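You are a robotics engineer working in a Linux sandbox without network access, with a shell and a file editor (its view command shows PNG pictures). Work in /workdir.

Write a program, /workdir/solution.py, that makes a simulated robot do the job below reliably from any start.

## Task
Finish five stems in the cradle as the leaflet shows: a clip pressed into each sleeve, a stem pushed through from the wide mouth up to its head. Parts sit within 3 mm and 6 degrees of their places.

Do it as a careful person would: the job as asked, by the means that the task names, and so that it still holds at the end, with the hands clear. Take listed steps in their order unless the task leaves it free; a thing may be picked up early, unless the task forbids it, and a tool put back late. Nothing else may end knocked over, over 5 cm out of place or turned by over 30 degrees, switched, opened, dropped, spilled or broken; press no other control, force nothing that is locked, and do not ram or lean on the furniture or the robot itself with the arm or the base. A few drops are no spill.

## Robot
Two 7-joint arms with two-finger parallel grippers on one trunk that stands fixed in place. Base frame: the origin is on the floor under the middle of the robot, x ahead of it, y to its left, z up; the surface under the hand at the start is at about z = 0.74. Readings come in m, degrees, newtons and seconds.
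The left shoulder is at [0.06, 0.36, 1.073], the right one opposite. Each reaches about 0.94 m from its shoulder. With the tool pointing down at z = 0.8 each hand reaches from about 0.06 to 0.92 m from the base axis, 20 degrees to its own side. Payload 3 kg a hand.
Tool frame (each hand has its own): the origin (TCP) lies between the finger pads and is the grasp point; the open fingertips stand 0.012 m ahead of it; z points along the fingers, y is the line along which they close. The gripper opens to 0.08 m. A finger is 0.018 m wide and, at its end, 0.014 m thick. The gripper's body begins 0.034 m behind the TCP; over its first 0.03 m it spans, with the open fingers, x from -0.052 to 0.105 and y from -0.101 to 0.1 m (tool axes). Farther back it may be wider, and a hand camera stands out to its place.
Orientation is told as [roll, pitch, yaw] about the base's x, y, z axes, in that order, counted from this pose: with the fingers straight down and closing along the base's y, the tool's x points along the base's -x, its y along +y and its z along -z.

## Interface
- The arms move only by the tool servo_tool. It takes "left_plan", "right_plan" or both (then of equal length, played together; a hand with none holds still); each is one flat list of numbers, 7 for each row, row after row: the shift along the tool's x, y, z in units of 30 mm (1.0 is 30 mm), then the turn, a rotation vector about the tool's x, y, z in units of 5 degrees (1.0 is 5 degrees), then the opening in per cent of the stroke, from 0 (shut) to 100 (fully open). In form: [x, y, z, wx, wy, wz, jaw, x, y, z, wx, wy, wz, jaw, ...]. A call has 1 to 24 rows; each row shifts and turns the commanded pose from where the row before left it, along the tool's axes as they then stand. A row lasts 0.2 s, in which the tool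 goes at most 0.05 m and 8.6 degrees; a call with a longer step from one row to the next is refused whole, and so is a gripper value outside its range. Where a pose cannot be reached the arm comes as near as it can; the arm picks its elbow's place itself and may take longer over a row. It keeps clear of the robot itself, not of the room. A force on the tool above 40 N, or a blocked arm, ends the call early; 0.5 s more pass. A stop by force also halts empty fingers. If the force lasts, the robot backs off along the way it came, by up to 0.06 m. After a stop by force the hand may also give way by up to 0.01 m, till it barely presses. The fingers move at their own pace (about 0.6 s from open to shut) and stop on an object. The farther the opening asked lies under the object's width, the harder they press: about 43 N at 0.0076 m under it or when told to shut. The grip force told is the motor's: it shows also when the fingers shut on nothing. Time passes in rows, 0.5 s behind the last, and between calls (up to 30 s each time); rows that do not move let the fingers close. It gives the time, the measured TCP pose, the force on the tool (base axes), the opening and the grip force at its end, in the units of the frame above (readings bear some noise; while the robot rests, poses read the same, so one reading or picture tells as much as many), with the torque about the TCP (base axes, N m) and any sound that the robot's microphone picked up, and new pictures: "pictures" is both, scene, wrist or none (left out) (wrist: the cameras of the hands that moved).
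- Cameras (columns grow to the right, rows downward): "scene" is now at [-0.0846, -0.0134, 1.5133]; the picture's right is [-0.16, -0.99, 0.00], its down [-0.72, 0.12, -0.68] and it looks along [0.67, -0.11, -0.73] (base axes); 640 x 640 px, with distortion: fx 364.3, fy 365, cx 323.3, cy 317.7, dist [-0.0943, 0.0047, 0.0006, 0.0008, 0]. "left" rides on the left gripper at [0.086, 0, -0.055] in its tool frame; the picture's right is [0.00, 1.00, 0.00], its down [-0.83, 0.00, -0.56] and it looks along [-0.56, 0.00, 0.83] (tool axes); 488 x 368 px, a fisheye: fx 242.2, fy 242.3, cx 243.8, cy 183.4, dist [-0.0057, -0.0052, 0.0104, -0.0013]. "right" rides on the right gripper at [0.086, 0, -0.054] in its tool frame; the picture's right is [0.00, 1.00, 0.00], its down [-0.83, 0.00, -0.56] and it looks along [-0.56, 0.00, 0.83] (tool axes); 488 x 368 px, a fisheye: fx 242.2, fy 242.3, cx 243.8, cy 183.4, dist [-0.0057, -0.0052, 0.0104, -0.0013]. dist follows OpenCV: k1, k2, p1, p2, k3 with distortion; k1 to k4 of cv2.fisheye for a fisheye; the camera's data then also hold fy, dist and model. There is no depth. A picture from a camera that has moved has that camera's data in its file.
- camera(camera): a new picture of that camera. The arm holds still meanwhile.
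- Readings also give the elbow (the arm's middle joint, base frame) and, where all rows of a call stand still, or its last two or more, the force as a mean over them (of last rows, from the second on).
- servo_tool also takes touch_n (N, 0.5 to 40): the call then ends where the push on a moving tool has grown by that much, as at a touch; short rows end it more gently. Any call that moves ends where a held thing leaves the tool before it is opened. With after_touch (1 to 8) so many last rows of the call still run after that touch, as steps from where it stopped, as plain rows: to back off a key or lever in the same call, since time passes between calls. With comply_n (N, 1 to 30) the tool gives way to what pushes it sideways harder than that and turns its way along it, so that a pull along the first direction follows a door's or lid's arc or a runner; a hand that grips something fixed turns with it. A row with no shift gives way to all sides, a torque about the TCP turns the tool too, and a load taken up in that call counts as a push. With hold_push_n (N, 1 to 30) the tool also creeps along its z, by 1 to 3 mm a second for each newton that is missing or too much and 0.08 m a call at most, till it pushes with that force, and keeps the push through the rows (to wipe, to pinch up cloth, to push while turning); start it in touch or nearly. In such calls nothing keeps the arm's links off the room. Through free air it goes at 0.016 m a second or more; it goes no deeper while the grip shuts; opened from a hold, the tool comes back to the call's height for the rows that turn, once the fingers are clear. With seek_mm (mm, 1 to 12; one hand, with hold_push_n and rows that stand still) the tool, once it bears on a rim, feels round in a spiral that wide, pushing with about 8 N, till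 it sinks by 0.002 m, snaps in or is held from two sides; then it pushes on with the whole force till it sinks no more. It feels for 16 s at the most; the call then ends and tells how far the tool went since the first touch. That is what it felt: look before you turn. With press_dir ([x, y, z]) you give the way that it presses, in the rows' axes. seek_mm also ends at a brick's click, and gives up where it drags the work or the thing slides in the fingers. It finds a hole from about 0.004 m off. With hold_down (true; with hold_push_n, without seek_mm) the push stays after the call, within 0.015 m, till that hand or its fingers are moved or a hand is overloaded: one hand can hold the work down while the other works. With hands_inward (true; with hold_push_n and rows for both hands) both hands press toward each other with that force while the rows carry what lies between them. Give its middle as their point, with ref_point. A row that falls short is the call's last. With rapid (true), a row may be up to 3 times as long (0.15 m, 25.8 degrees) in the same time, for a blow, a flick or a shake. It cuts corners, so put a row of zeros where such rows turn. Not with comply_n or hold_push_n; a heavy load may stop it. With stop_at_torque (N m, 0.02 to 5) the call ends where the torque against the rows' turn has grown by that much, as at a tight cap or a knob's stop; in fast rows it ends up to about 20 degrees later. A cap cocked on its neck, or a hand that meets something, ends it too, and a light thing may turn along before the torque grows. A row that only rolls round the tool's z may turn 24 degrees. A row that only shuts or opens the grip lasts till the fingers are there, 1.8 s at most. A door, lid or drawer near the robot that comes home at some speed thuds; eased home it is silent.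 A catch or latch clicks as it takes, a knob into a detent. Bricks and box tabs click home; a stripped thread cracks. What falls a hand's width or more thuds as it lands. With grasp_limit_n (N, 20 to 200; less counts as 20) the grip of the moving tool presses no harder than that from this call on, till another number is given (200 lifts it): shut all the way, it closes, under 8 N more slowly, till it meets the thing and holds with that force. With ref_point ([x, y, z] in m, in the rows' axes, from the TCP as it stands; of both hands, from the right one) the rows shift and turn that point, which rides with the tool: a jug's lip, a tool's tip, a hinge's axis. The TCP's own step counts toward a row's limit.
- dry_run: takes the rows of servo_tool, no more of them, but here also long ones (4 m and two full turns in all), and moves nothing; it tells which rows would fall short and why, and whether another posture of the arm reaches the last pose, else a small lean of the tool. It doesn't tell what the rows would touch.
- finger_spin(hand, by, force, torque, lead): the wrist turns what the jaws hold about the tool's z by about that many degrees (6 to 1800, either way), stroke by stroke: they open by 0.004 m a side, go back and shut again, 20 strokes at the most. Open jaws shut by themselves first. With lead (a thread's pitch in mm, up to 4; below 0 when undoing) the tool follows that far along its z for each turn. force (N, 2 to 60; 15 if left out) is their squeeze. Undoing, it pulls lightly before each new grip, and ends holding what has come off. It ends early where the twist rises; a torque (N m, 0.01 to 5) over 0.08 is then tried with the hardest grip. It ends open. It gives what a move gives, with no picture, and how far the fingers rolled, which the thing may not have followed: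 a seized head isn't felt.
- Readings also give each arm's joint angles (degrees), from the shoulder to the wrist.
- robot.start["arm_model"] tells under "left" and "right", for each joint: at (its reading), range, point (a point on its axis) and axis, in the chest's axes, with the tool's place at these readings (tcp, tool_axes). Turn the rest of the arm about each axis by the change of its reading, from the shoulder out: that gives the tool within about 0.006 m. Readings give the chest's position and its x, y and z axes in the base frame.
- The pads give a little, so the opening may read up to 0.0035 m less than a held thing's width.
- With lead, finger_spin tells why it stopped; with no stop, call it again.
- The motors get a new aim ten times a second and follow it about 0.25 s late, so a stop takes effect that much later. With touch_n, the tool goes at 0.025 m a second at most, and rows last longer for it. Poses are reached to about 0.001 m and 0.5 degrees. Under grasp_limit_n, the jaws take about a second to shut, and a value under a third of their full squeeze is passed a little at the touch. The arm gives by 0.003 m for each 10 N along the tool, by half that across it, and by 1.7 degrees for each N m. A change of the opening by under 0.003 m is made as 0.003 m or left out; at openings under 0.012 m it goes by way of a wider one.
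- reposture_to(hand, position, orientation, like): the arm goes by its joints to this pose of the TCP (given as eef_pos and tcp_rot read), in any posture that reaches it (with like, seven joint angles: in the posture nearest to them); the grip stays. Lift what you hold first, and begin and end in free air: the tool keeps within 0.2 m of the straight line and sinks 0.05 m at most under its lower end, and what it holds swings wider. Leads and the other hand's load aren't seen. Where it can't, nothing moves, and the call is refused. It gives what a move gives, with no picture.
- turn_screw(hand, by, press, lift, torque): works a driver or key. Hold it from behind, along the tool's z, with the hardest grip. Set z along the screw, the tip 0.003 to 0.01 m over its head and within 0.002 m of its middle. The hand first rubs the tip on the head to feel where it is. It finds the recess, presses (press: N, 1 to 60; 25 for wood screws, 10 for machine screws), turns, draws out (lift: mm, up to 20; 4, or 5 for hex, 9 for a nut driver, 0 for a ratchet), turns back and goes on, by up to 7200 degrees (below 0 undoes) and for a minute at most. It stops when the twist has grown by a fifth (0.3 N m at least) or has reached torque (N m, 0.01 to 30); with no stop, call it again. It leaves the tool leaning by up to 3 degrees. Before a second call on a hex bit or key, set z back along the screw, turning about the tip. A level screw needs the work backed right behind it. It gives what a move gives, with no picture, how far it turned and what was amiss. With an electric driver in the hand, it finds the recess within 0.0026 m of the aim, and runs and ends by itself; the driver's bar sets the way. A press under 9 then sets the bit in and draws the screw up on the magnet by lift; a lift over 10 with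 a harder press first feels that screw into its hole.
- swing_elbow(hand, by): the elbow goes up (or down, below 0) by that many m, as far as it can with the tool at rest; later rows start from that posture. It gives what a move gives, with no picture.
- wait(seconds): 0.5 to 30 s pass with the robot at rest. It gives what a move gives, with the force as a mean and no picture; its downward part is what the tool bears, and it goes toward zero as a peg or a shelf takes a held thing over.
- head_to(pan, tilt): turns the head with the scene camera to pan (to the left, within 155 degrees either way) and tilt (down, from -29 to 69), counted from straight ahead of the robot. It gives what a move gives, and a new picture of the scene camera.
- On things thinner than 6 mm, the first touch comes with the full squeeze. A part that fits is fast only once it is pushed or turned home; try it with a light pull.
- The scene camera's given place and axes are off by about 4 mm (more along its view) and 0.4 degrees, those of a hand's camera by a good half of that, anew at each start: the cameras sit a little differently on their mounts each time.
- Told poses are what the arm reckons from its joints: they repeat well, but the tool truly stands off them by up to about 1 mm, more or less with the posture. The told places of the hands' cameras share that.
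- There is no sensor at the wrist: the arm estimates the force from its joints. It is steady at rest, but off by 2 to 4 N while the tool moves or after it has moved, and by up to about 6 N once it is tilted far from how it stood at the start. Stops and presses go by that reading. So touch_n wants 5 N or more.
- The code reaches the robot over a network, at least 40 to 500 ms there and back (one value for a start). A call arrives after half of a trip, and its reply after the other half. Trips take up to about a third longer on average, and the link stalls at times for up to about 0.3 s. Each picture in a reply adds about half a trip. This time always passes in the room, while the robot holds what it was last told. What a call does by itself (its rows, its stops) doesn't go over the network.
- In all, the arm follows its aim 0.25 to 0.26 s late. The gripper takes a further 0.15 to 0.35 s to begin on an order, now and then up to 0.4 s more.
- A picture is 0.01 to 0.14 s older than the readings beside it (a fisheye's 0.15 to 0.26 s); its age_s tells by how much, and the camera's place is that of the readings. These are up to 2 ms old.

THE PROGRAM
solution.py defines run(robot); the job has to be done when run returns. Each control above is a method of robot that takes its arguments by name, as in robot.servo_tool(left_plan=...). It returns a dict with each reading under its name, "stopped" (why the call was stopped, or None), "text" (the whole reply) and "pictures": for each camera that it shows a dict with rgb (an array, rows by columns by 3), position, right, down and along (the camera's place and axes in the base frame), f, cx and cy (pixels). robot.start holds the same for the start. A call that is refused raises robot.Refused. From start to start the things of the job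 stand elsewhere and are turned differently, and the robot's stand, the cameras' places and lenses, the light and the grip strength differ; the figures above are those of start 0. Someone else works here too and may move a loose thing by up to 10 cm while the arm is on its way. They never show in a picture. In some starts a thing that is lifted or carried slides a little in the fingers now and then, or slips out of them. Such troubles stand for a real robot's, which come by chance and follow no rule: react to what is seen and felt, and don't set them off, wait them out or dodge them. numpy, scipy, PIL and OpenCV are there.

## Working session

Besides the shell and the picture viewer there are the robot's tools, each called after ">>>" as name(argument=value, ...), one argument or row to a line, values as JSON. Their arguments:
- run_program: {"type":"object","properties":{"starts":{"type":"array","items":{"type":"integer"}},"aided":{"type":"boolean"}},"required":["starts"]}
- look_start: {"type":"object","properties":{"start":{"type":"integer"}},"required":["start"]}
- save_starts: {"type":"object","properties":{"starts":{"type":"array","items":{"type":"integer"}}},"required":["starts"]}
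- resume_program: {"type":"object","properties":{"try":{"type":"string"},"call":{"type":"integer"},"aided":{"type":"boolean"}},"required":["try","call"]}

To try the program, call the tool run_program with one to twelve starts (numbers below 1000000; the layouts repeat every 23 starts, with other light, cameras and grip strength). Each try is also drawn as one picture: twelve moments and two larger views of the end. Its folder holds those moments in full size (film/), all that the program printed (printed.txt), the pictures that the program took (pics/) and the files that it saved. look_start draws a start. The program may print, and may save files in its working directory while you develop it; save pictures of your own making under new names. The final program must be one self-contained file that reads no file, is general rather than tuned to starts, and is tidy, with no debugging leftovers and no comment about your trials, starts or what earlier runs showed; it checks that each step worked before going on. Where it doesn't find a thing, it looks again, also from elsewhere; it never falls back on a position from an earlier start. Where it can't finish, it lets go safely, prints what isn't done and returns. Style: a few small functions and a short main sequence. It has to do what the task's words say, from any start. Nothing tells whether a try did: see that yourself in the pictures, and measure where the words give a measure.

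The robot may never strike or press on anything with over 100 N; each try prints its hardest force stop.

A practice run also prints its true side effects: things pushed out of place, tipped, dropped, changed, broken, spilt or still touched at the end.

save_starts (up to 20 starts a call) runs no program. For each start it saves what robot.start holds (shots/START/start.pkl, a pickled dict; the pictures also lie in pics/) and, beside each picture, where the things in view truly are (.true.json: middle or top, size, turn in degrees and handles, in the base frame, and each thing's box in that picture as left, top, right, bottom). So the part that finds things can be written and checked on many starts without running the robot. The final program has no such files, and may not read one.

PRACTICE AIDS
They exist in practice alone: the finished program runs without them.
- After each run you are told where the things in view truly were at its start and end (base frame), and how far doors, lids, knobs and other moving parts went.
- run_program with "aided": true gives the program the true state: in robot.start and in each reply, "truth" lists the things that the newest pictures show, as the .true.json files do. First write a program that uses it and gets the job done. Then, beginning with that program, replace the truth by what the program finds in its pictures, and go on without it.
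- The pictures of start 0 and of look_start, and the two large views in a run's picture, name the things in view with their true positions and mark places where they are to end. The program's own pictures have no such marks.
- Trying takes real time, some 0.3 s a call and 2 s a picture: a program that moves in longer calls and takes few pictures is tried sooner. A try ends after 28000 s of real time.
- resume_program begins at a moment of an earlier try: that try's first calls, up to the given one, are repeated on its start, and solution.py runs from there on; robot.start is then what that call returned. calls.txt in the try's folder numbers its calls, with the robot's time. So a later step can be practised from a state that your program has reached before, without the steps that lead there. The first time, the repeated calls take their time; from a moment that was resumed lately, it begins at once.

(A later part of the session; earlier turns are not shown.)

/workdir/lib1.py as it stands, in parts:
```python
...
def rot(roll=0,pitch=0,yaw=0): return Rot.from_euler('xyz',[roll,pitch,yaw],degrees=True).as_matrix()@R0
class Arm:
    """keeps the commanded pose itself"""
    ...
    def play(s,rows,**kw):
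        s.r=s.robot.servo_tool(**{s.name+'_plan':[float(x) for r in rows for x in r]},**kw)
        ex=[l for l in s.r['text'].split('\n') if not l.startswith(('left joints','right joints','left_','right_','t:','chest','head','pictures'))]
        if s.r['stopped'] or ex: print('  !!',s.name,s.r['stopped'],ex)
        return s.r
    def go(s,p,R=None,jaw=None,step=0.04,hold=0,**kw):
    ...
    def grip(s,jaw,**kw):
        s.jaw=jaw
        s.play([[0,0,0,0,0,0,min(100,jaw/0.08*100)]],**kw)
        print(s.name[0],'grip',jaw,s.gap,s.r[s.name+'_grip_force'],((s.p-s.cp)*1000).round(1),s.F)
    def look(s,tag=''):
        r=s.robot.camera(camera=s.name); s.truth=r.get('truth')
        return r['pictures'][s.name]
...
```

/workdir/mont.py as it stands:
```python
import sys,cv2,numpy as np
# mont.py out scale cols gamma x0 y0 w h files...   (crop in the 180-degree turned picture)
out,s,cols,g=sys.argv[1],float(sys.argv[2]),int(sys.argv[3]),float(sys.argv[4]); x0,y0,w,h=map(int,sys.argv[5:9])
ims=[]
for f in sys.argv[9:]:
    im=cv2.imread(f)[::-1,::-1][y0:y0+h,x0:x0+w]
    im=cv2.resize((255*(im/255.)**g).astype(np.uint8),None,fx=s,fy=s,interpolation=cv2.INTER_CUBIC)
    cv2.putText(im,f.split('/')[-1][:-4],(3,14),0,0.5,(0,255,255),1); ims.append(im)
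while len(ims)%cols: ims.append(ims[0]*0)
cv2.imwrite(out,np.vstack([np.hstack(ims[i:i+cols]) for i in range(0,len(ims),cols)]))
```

View /workdir/tmp/a.png

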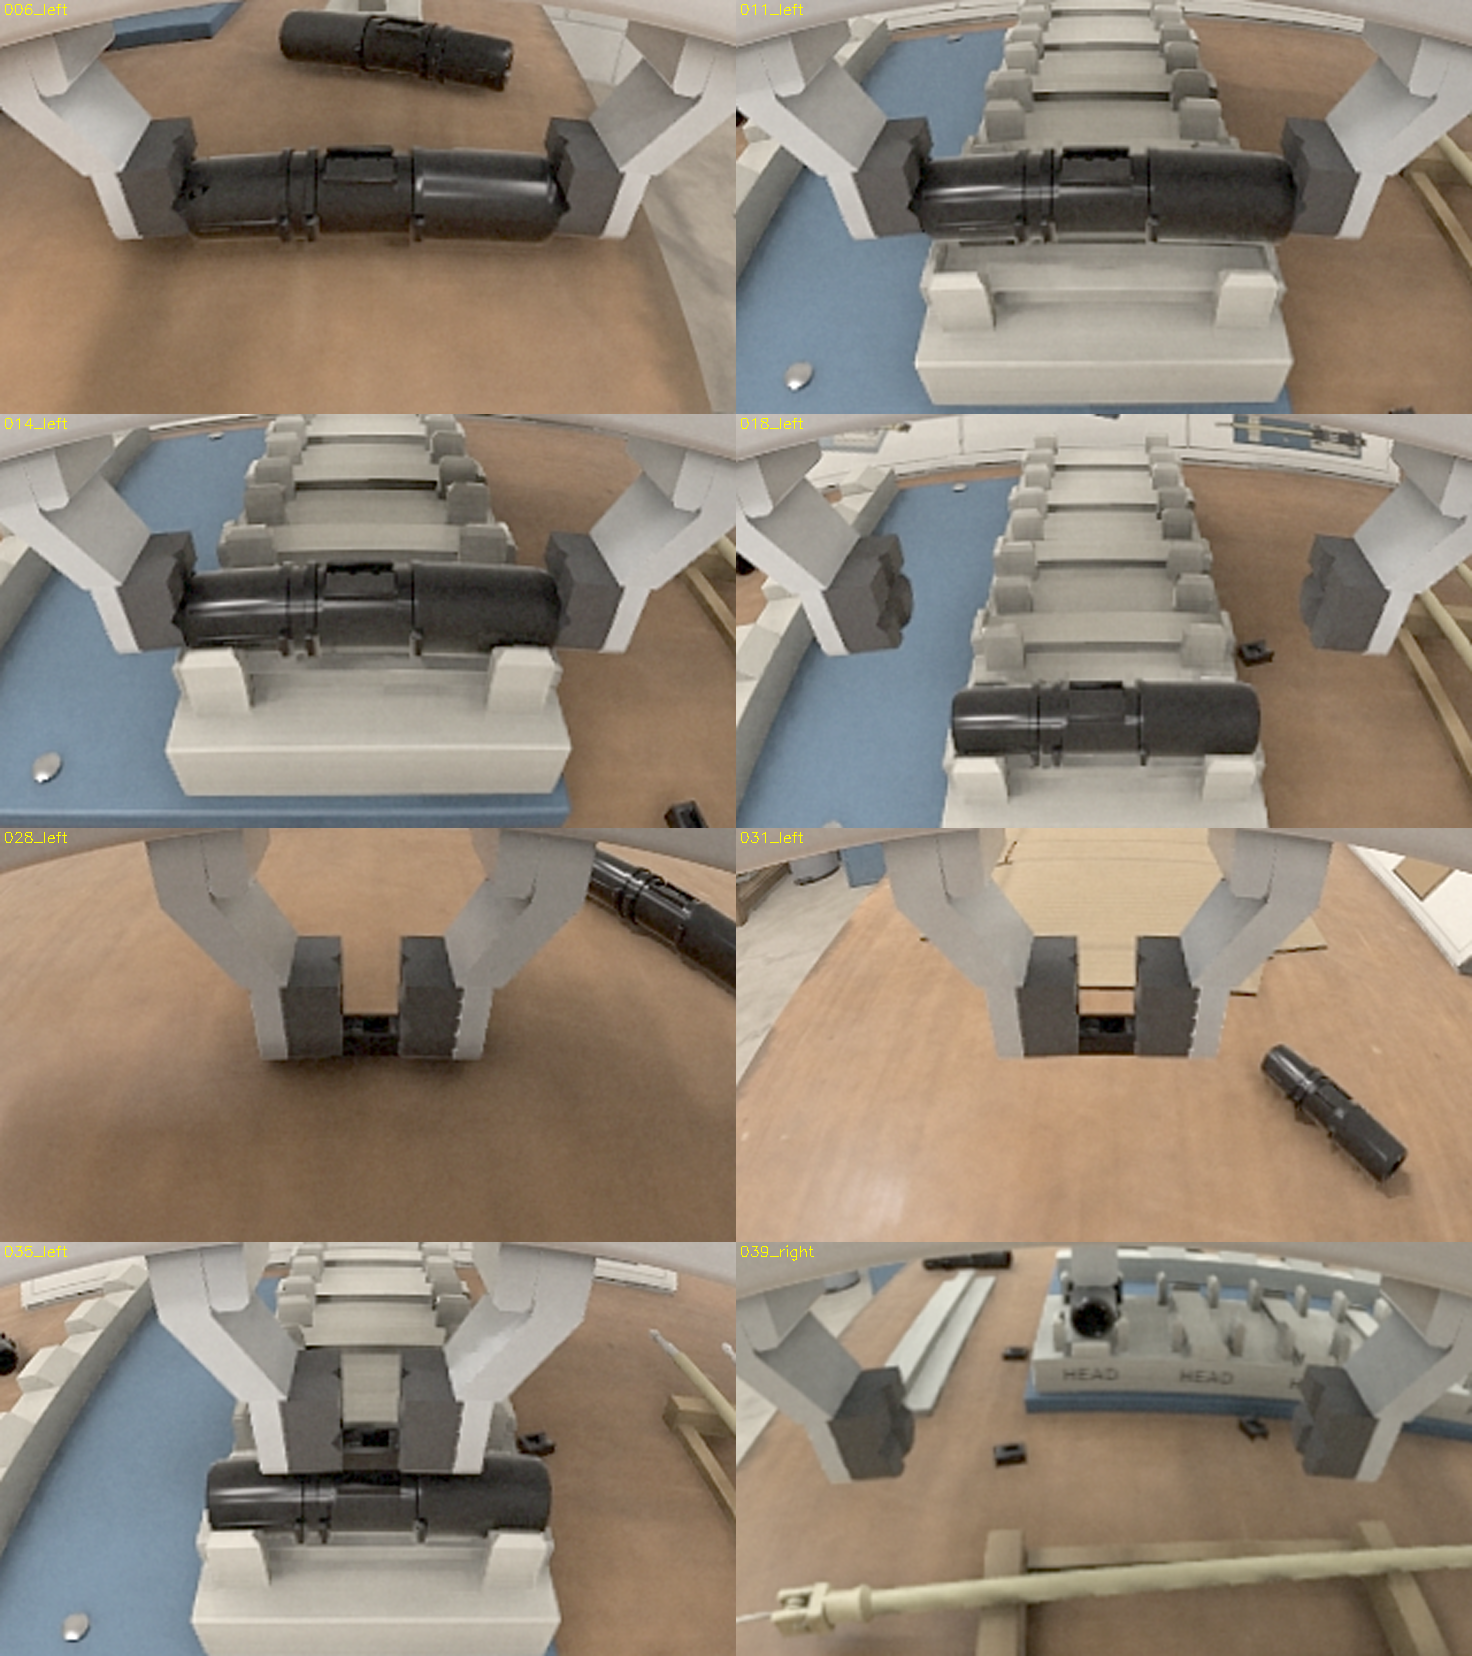

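```bash
cd /workdir; tail -6 runs/007_start0/calls.txt; cat > exp_head.py <<'EOF'
def brief(truth,*names,zmin=0.755):
    for t in truth or []:
        if any(n in t['name'] for n in names) and t['centre'][2]>zmin and 'cord' not in t['name']: print('    T',t['name'],t['centre'],t.get('yaw'),t.get('tilt'),t.get('foot_top_z'),t.get('size'))
EOF
python3 - <<'EOF'
s=open('/workdir/lib1.py').read()
s=s.replace("if not l.startswith((","if not l.startswith(('stopped',").replace("print('  !!',s.name,s.r['stopped'],ex)","print('  !!',s.name,(s.r['stopped'] or '')[:70],ex)")
open('/workdir/lib1.py','w').write(s)
EOF
cat lib1.py exp_head.py > solution.py; cat >> solution.py <<'EOF'
def run(robot):
    L=Arm(robot,'left'); L.jaw=0; L.cp=np.array([0.6803,-0.065,0.80]); L.cR=rot()
    L.go([0.6803,-0.0645,0.799]);
    L.go([0.6803,-0.0645,0.785],touch_n=5); L.look(); brief(L.truth,'clip','sleeve')
    for k in range(3):
        L.go(L.cp+[0,0,-0.001],hold=2); L.look(); brief(L.truth,'clip','sleeve')
    L.go(L.cp+[0,0,0.0025])
    L.grip(0.02); L.go(L.cp+[0.04,0,0.01]); L.look(); brief(L.truth,'clip','sleeve')
    L.grip(0.0); L.go([0.6803+0.0055,-0.0645,0.803])
    L.go([0.6803+0.0055,-0.0645,0.785],touch_n=5); L.look(); brief(L.truth,'clip','sleeve')
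    for k in range(8):
        L.go(L.cp+[0,0,-0.001],hold=2)
    L.go(L.cp+[0,0,0.015]);L.go(L.cp+[0.04,0,0.0]); L.look(); brief(L.truth,'clip','sleeve')
EOF
```

```text
25 42.5 s servo_tool
26 43.8 s servo_tool
27 44.4 s camera
28 48.0 s servo_tool
29 50.4 s servo_tool
30 51.0 s camera
```

>>> resume_program(
  try="runs/007_start0",
  call=27,
  aided=true,
)

```text
start 0: the program ran to its end; ended at 84 s after 28 calls; force stops 0; side effects: none; picture: runs/008_start0/film.png
truly, at the start (base frame, m): bare sleeve middle [0.587, 0.191, 0.748], turned 5.0 degrees; bare stem middle [0.7, -0.21, 0.755], turned 6.0 degrees; bare sleeve middle [0.587, 0.114, 0.748], turned 165.0 degrees; bare stem middle [0.702, -0.245, 0.755], turned 4.0 degrees; bare sleeve middle [0.849, 0.142, 0.748], turned -135.0 degrees; bare stem middle [0.704, -0.281, 0.755], turned 3.0 degrees; bare sleeve middle [0.725, 0.118, 0.748], turned -28.0 degrees; bare stem middle [0.706, -0.317, 0.755], turned 2.0 degrees; bare sleeve middle [0.795, 0.307, 0.748], turned 124.0 degrees; bare stem middle [0.708, -0.353, 0.755], turned 0.0 degrees; roller clip middle [0.708, 0.245, 0.742], turned -179.0 degrees; tied white cord middle [0.538, -0.235, 0.741]; tied white cord middle [0.539, -0.266, 0.741]; tied white cord middle [0.54, -0.301, 0.74]; tied white cord middle [0.541, -0.336, 0.74]; tied white cord middle [0.543, -0.368, 0.739]
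truly, at the end (base frame, m): bare sleeve middle [0.68, -0.067, 0.776], turned 90.0 degrees; bare stem middle [0.7, -0.21, 0.755], turned 6.0 degrees; bare sleeve middle [0.587, 0.114, 0.748], turned 165.0 degrees; bare stem middle [0.702, -0.245, 0.755], turned 4.0 degrees; bare sleeve middle [0.849, 0.142, 0.748], turned -135.0 degrees; bare stem middle [0.704, -0.281, 0.755], turned 3.0 degrees; bare sleeve middle [0.725, 0.118, 0.748], turned -28.0 degrees; bare stem middle [0.706, -0.317, 0.755], turned 2.0 degrees; bare sleeve middle [0.795, 0.307, 0.748], turned 124.0 degrees; bare stem middle [0.708, -0.353, 0.755], turned 0.0 degrees; roller clip middle [0.68, -0.065, 0.784], turned 90.0 degrees; roller clip middle [0.652, -0.14, 0.742], turned -170.0 degrees; roller clip middle [0.743, -0.121, 0.742], turned -71.0 degrees; roller clip middle [0.644, -0.055, 0.742], turned 171.0 degrees; clip bar middle [0.597, -0.017, 0.746], turned -90.0 degrees; white tip middle [0.813, -0.196, 0.755], turned to 4.0 degrees (shut 0.0, open 90.0)
truly, parts that move: flat brown box lid flap turns from 90 (shut) to 0 (open) degrees: 0 at the start, 0 to 0 on the way, 0 at the end; flat brown box lid turns from 90 (shut) to 0 (open) degrees: 0 at the start, 0 to 0 on the way, 0 at the end; flat brown box right lid wing turns from 90 (shut) to 0 (open) degrees: 0 at the start, 0 to 0 on the way, 0 at the end; white tip turns from 0 (shut) to 90 (open) degrees: 4 at the start, 4 to 4 on the way, 4 at the end
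[0.068, 0.023, 0.017]
    T roller clip [0.68, -0.066, 0.785] 90.0 0 [0.783, 0.788] [0.012, 0.008, 0.005]
l go [680.7 -65.6 796.3] err [ 0.1 -0.1  0.5] [0. 0. 0.] F [-1.2  0.9  4.2] gap 0.0105 q [35 58 -1 70  0 53 34] t 56.9
l grip 0.02 0.0195 0.1 [-0.5  0.3  0.5] [-0.6  1.   3.3]
l go [720.7 -65.6 806.3] err [-0.2  0.4 -0.5] [-0.   0.1  0. ] F [ 1.5 -0.3  0.8] gap 0.0195 q [33 66 -1 53  1 62 33] t 60.0
    T bare sleeve [0.68, -0.067, 0.776] 90.0 0 [0.767, 0.784] [0.068, 0.023, 0.017]
    T roller clip [0.68, -0.066, 0.785] 90.0 0 [0.783, 0.788] [0.012, 0.008, 0.005]
l grip 0.0 0.0 0.9 [-0.2  0.4 -0.4] [ 1.5 -0.2  1. ]
l go [685.8 -64.5 803. ] err [-0.8 -0.3  0.7] [-0.1 -0.1  0. ] F [ 0.2 -1.2  0.9] gap 0.0 q [35 57 -1 69  0 53 34] t 64.3
  !! left stopped in row 1 (left hand): the force on the tool changed by as much []
l go [685.8 -64.5 785. ] err [-0.5 -0.1 15.4] [-0.1 -0.   0. ] F [0.9 0.1 2.2] gap 0.0 q [35 58 -1 69  0 54 34] t 65.9
    T bare sleeve [0.68, -0.067, 0.776] 90.0 0 [0.767, 0.784] [0.068, 0.023, 0.017]
    T roller clip [0.68, -0.066, 0.785] 90.0 0 [0.783, 0.788] [0.012, 0.008, 0.005]
l go [685.3 -64.6 799.4] err [0.  0.  0.9] [0. 0. 0.] F [0.7 0.2 3.6] gap 0.0 q [35 58 -1 69  0 54 34] t 68.4
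l go [685.3 -64.6 798.4] err [ 0.2 -0.1  1.8] [ 0.  -0.1  0. ] F [0.5 0.6 5.1] gap 0.0 q [35 58 -1 69  0 54 34] t 70.0
l go [685.3 -64.6 797.4] err [ 0.5 -0.1  2.7] [ 0.  -0.1  0. ] F [0.1 1.  6.6] gap 0.0 q [35 58 -1 69  0 54 34] t 71.7
l go [685.3 -64.6 796.4] err [ 0.3 -0.1  3.6] [ 0.  -0.1  0. ] F [0.7 0.9 8.1] gap 0.0 q [35 58 -1 69  0 53 34] t 73.4
l go [685.3 -64.6 795.4] err [ 0.7 -0.2  4.5] [ 0.  -0.1  0. ] F [0.  1.1 9.9] gap 0.0 q [35 58 -1 69  0 53 34] t 75.0
l go [685.3 -64.6 794.4] err [ 0.7 -0.3  5.4] [-0.1 -0.2  0. ] F [-0.3  1.5 11.2] gap 0.0 q [35 58 -1 69  0 53 34] t 76.6
l go [685.3 -64.6 793.4] err [ 0.8 -0.2  6.4] [-0.1 -0.2  0. ] F [-0.7  0.6 12.6] gap 0.0 q [34 58 -1 69  0 53 34] t 78.2
  !! left  ['heard: snap']
l go [685.3 -64.6 792.4] err [0.5 0.  6.4] [ 0.  -0.1  0. ] F [-3.   3.1 13.8] gap 0.0 q [35 58 -1 69  0 53 34] t 79.8
l go [685.3 -64.6 807.4] err [ 0.6  0.4 -0.3] [ 0.1  0.  -0. ] F [-0.1 -1.2  0.8] gap 0.0 q [35 57 -1 69  0 54 34] t 81.2
l go [725.3 -64.6 807.4] err [0.5 0.1 0.1] [0. 0. 0.] F [-0.4 -1.4  0.6] gap 0.0 q [33 68 -1 50  0 63 33] t 82.7
    T bare sleeve [0.68, -0.067, 0.776] 90.0 0 [0.767, 0.784] [0.068, 0.023, 0.017]
    T roller clip [0.68, -0.065, 0.784] 90.0 0 [0.782, 0.787] [0.012, 0.008, 0.005]
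```

```bash
cd /workdir; head -17 runs/008_start0/printed.txt | cut -c1-150;  P=runs/008_start0/pics; python3 mont.py tmp/a.png 3 3 0.55 164 70 160 130 $(ls $P/*_left.png | tail -n 7 | sed -n '1p;4p;6p'); python3 mont.py tmp/b.png 6 2 0.55 184 180 120 70 $(ls $P/*_left.png | tail -n 7 | sed -n '5p;7p'); python3 -c "
import cv2,numpy as np
cv2.imwrite('tmp/a.png',np.vstack([cv2.imread('tmp/a.png'),cv2.imread('tmp/b.png')]))"
```

```text
l go [680.3 -64.5 799. ] err [ 0.1 -1.2 -0.9] [0.3 0.1 0.2] F [-1.1  0.2  0.8] gap 0.0105 q [35 57 -1 70  0 53 34] t 45.9
  !! left stopped in row 1 (left hand): the force on the tool changed by as much []
l go [680.3 -64.5 785. ] err [ 0.4 -1.1 11.8] [0.3 0.1 0.2] F [-1.   0.6  1.7] gap 0.0105 q [35 58 -1 70  0 53 34] t 47.4
    T bare sleeve [0.68, -0.067, 0.776] 90.0 0 [0.767, 0.784] [0.068, 0.023, 0.017]
    T roller clip [0.68, -0.066, 0.786] 90.0 0 [0.783, 0.788] [0.012, 0.008, 0.005]
l go [680.7 -65.6 795.8] err [0.1 0.  1. ] [0. 0. 0.] F [-1.1  0.8  3.7] gap 0.0105 q [35 58 -1 70  0 53 34] t 49.8
    T bare sleeve [0.68, -0.067, 0.776] 90.0 0 [0.767, 0.784] [0.068, 0.023, 0.017]
    T roller clip [0.68, -0.066, 0.785] 90.0 0 [0.783, 0.788] [0.012, 0.008, 0.005]
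l go [680.7 -65.6 794.8] err [ 0.1 -0.1  1.9] [-0.1 -0.   0. ] F [-1.8  1.4  5.6] gap 0.0105 q [35 58 -1 70  0 53 34] t 52.3
    T bare sleeve [0.68, -0.067, 0.776] 90.0 0 [0.767, 0.784] [0.068, 0.023, 0.017]
    T roller clip [0.68, -0.066, 0.785] 90.0 0 [0.783, 0.788] [0.012, 0.008, 0.005]
l go [680.7 -65.6 793.8] err [0.1 0.  2.9] [-0.1 -0.2  0.1] F [-0.4  1.   6.4] gap 0.0105 q [35 58 -1 70  0 52 34] t 54.8
    T bare sleeve [0.68, -0.067, 0.776] 90.0 0 [0.767, 0.784] [0.068, 0.023, 0.017]
    T roller clip [0.68, -0.066, 0.785] 90.0 0 [0.783, 0.788] [0.012, 0.008, 0.005]
l go [680.7 -65.6 796.3] err [ 0.1 -0.1  0.5] [0. 0. 0.] F [-1.2  0.9  4.2] gap 0.0105 q [35 58 -1 70  0 53 34] t 56.9
l grip 0.02 0.0195 0.1 [-0.5  0.3  0.5] [-0.6  1.   3.3]
l go [720.7 -65.6 806.3] err [-0.2  0.4 -0.5] [-0.   0.1  0. ] F [ 1.5 -0.3  0.8] gap 0.0195 q [33 66 -1 53  1 62 33] t 60.0
```

View /workdir/tmp/a.png

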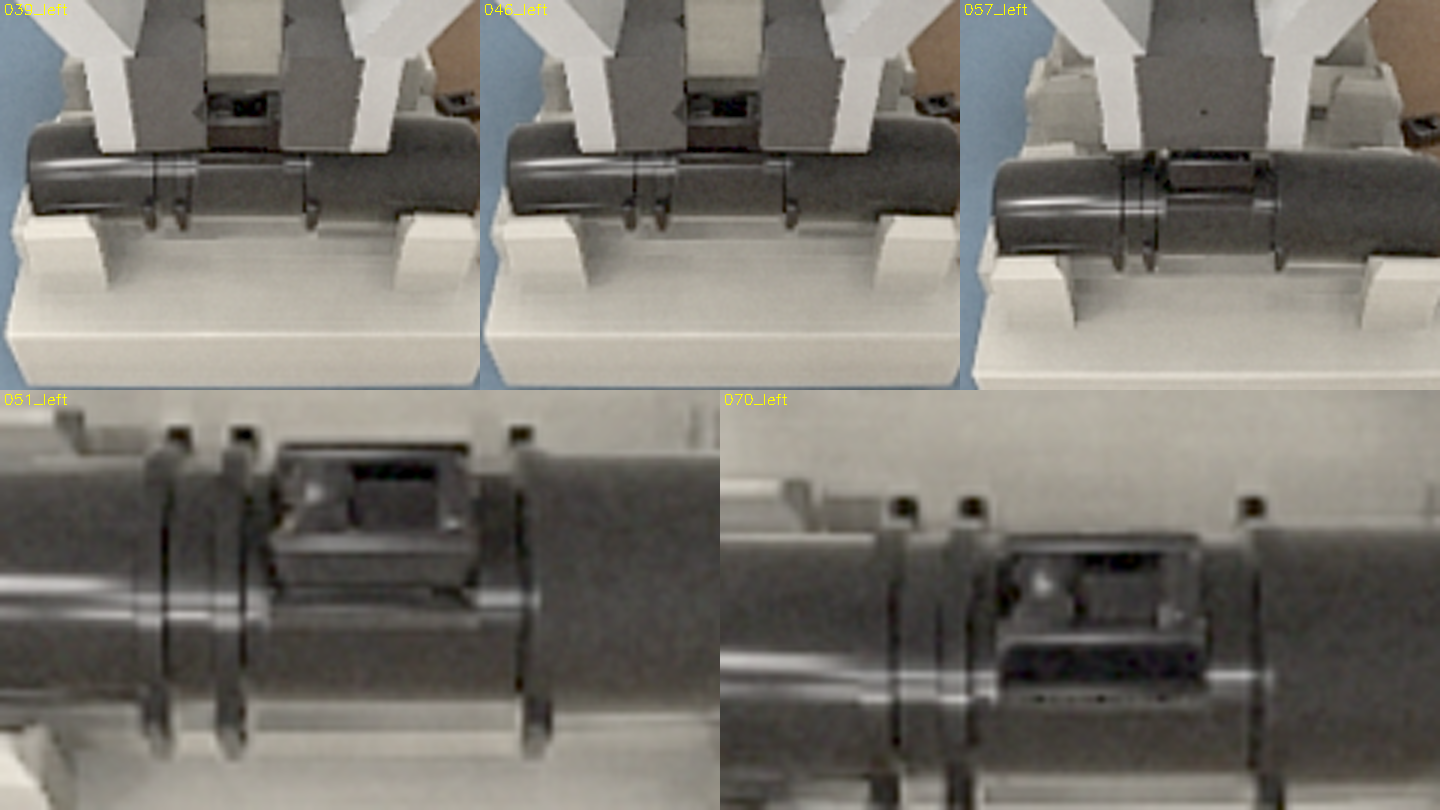

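```bash
cd /workdir; sed -n 17,22p runs/007_start0/calls.txt; cat lib1.py exp_head.py > solution.py; cat >> solution.py <<'EOF'
def run(robot):
    L=Arm(robot,'left'); L.jaw=0.024; L.cp=np.array([0.7072,0.2458,0.7543]); L.cR=rot(0,0,91)
    L.go(L.cp+[0,0,0.0012]); L.grip(0.0,grasp_limit_n=200)
    L.go([0.708,0.245,0.84]); L.go([0.6803,-0.065,0.84],rot(0,0,0)); L.go([0.6803,-0.065,0.803]); L.look(); brief(L.truth,'clip','sleeve')
    L.say=lambda w:None
    for dx,dy in [(0,0)]+[(d,0) for d in (-2.4,-1.8,-1.2,-0.6,0.6,1.2,1.8,2.4)]+[(0,d) for d in (-2.4,-1.8,-1.2,-0.6,0.6,1.2,1.8,2.4)]+[(0,0)]:
        p=np.array([0.6803+dx/1000,-0.065+dy/1000,0.802])
        L.go(p); a=L.p
        L.go(p-[0,0,0.0075],step=0.001,hold=2)
        print(dx,dy,(a*1000).round(1),(L.p*1000).round(1),L.F,L.gap, [ (t['centre'],t['yaw'],t['tilt']) for t in L.r['truth'] if t['centre'][2]>0.77])
        L.go(p)
    L.look()
EOF
```

```text
17 29.3 s servo_tool
18 31.1 s servo_tool
19 32.4 s servo_tool
20 33.0 s camera
21 35.6 s servo_tool
22 36.3 s camera
```

>>> resume_program(
  try="runs/007_start0",
  call=19,
  aided=true,
)

```text
start 0: the program ran to its end; ended at 144 s after 61 calls; force stops 0; side effects: th clip1 is still touched; picture: runs/009_start0/film.png
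truly, at the start (base frame, m): bare sleeve middle [0.587, 0.191, 0.748], turned 5.0 degrees; bare stem middle [0.7, -0.21, 0.755], turned 6.0 degrees; bare sleeve middle [0.587, 0.114, 0.748], turned 165.0 degrees; bare stem middle [0.702, -0.245, 0.755], turned 4.0 degrees; bare sleeve middle [0.849, 0.142, 0.748], turned -135.0 degrees; bare stem middle [0.704, -0.281, 0.755], turned 3.0 degrees; bare sleeve middle [0.725, 0.118, 0.748], turned -28.0 degrees; bare stem middle [0.706, -0.317, 0.755], turned 2.0 degrees; bare sleeve middle [0.795, 0.307, 0.748], turned 124.0 degrees; bare stem middle [0.708, -0.353, 0.755], turned 0.0 degrees; roller clip middle [0.708, 0.245, 0.742], turned -179.0 degrees; tied white cord middle [0.538, -0.235, 0.741]; tied white cord middle [0.539, -0.266, 0.741]; tied white cord middle [0.54, -0.301, 0.74]; tied white cord middle [0.541, -0.336, 0.74]; tied white cord middle [0.543, -0.368, 0.739]
truly, at the end (base frame, m): bare sleeve middle [0.681, -0.067, 0.776], turned 90.0 degrees; bare stem middle [0.7, -0.21, 0.755], turned 6.0 degrees; bare sleeve middle [0.587, 0.114, 0.748], turned 165.0 degrees; bare stem middle [0.702, -0.245, 0.755], turned 4.0 degrees; bare sleeve middle [0.849, 0.142, 0.748], turned -135.0 degrees; bare stem middle [0.704, -0.281, 0.755], turned 3.0 degrees; bare sleeve middle [0.725, 0.118, 0.748], turned -28.0 degrees; bare stem middle [0.706, -0.317, 0.755], turned 2.0 degrees; bare sleeve middle [0.795, 0.307, 0.748], turned 124.0 degrees; bare stem middle [0.708, -0.353, 0.755], turned 0.0 degrees; roller clip middle [0.681, -0.066, 0.795], turned 90.0 degrees; roller clip middle [0.652, -0.14, 0.742], turned -170.0 degrees; roller clip middle [0.743, -0.121, 0.742], turned -71.0 degrees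; roller clip middle [0.644, -0.055, 0.742], turned 171.0 degrees; clip bar middle [0.597, -0.017, 0.746], turned -90.0 degrees; white tip middle [0.813, -0.196, 0.755], turned to 4.0 degrees (shut 0.0, open 90.0)
truly, parts that move: flat brown box lid flap turns from 90 (shut) to 0 (open) degrees: 0 at the start, 0 to 0 on the way, 0 at the end; flat brown box lid turns from 90 (shut) to 0 (open) degrees: 0 at the start, 0 to 0 on the way, 0 at the end; flat brown box right lid wing turns from 90 (shut) to 0 (open) degrees: 0 at the start, 0 to 0 on the way, 0 at the end; white tip turns from 0 (shut) to 90 (open) degrees: 4 at the start, 4 to 4 on the way, 4 at the end
.4] [681.8 -65.5 797.9] [-1.9  1.   6.2] 0.0102 [([0.681, -0.067, 0.776], 90.0, 1), ([0.681, -0.066, 0.785], 90.0, 1)]
-2.4 0 [679.4 -66.1 802.6] [679.6 -65.5 798.1] [-0.5  0.7  5. ] 0.0102 [([0.68, -0.067, 0.776], 90.0, 0), ([0.679, -0.066, 0.785], 90.0, 1)]
-1.8 0 [679.1 -66.1 802.9] [679.9 -65.8 798. ] [0.6 1.3 5.2] 0.0102 [([0.68, -0.067, 0.776], 90.0, 1), ([0.679, -0.066, 0.785], 90.0, 1)]
-1.2 0 [679.8 -65.5 803.3] [680.4 -65.6 797.9] [-0.5  1.4  5. ] 0.0102 [([0.68, -0.067, 0.776], 90.0, 0), ([0.68, -0.066, 0.785], 90.0, 1)]
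-0.6 0 [680.2 -65.7 803.7] [681.2 -65.8 798. ] [-1.   0.3  5.2] 0.0102 [([0.68, -0.067, 0.776], 90.0, 0), ([0.681, -0.066, 0.785], 90.0, 1)]
0.6 0 [681.8 -66.  803.9] [681.8 -65.9 798.1] [-2.8  1.5  3.7] 0.0102 [([0.681, -0.067, 0.776], 90.0, 0), ([0.681, -0.066, 0.785], 90.0, 1)]
1.2 0 [682.7 -65.9 804. ] [682.  -65.8 798.7] [-1.1  1.3  4.7] 0.0102 [([0.681, -0.067, 0.776], 90.0, 1), ([0.681, -0.066, 0.786], 90.0, 1)]
1.8 0 [683.1 -66.  804.1] [682.7 -65.6 798.7] [-2.6  1.7  4.1] 0.0102 [([0.681, -0.067, 0.776], 90.0, 6), ([0.682, -0.066, 0.786], 90.0, 1)]
2.4 0 [683.4 -65.6 805.2] [684.  -66.  798.6] [ 0.3 -0.8  3.9] 0.0102 [([0.68, -0.067, 0.776], 90.0, 1), ([0.683, -0.066, 0.786], 90.0, 1)]
0 -2.4 [681.6 -68.  805.2] [681.6 -68.3 798.8] [-0.6 -0.4  2.8] 0.0102 [([0.68, -0.067, 0.776], 90.0, 0), ([0.681, -0.068, 0.786], 90.0, 1)]
0 -1.8 [681.2 -67.9 805.5] [681.  -67.6 798.6] [-0.5  0.9  2.7] 0.0102 [([0.68, -0.067, 0.776], 90.0, 0), ([0.68, -0.068, 0.786], 90.0, 1)]
0 -1.2 [681.7 -67.4 805.7] [681.7 -66.3 799.2] [0.8 1.6 2.8] 0.0102 [([0.681, -0.068, 0.777], 89.0, 2), ([0.681, -0.066, 0.786], 90.0, 1)]
0 -0.6 [681.5 -66.2 805.7] [681.4 -66.1 799.4] [0.2 0.4 2.6] 0.0102 [([0.681, -0.068, 0.777], 89.0, 2), ([0.681, -0.066, 0.787], 90.0, 1)]
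0 0.6 [681.8 -65.  806.3] [681.5 -65.5 799.7] [ 0.  -0.1  2. ] 0.0102 [([0.68, -0.067, 0.776], 90.0, 1), ([0.681, -0.065, 0.787], 90.0, 1)]
0 1.2 [681.4 -64.  806.3] [681.6 -64.4 799.2] [ 0.6 -0.7  0.7] 0.0102 [([0.681, -0.067, 0.776], 90.0, 1), ([0.681, -0.065, 0.787], 90.0, 1)]
0 1.8 [681.5 -64.5 806.4] [681.2 -64.1 799.6] [ 0.4 -0.1  1. ] 0.0102 [([0.681, -0.067, 0.776], 90.0, 0), ([0.681, -0.064, 0.787], 90.0, 1)]
0 2.4 [681.1 -63.  807. ] [681.5 -63.5 800.3] [0.4 0.9 0.8] 0.0102 [([0.681, -0.067, 0.776], 90.0, 0), ([0.681, -0.064, 0.788], 90.0, 1)]
0 0 [681.2 -66.  807.9] [681.  -65.9 800.5] [ 0.9 -0.3  1.9] 0.0102 [([0.681, -0.067, 0.776], 90.0, 0), ([0.681, -0.066, 0.788], 90.0, 1)]
```

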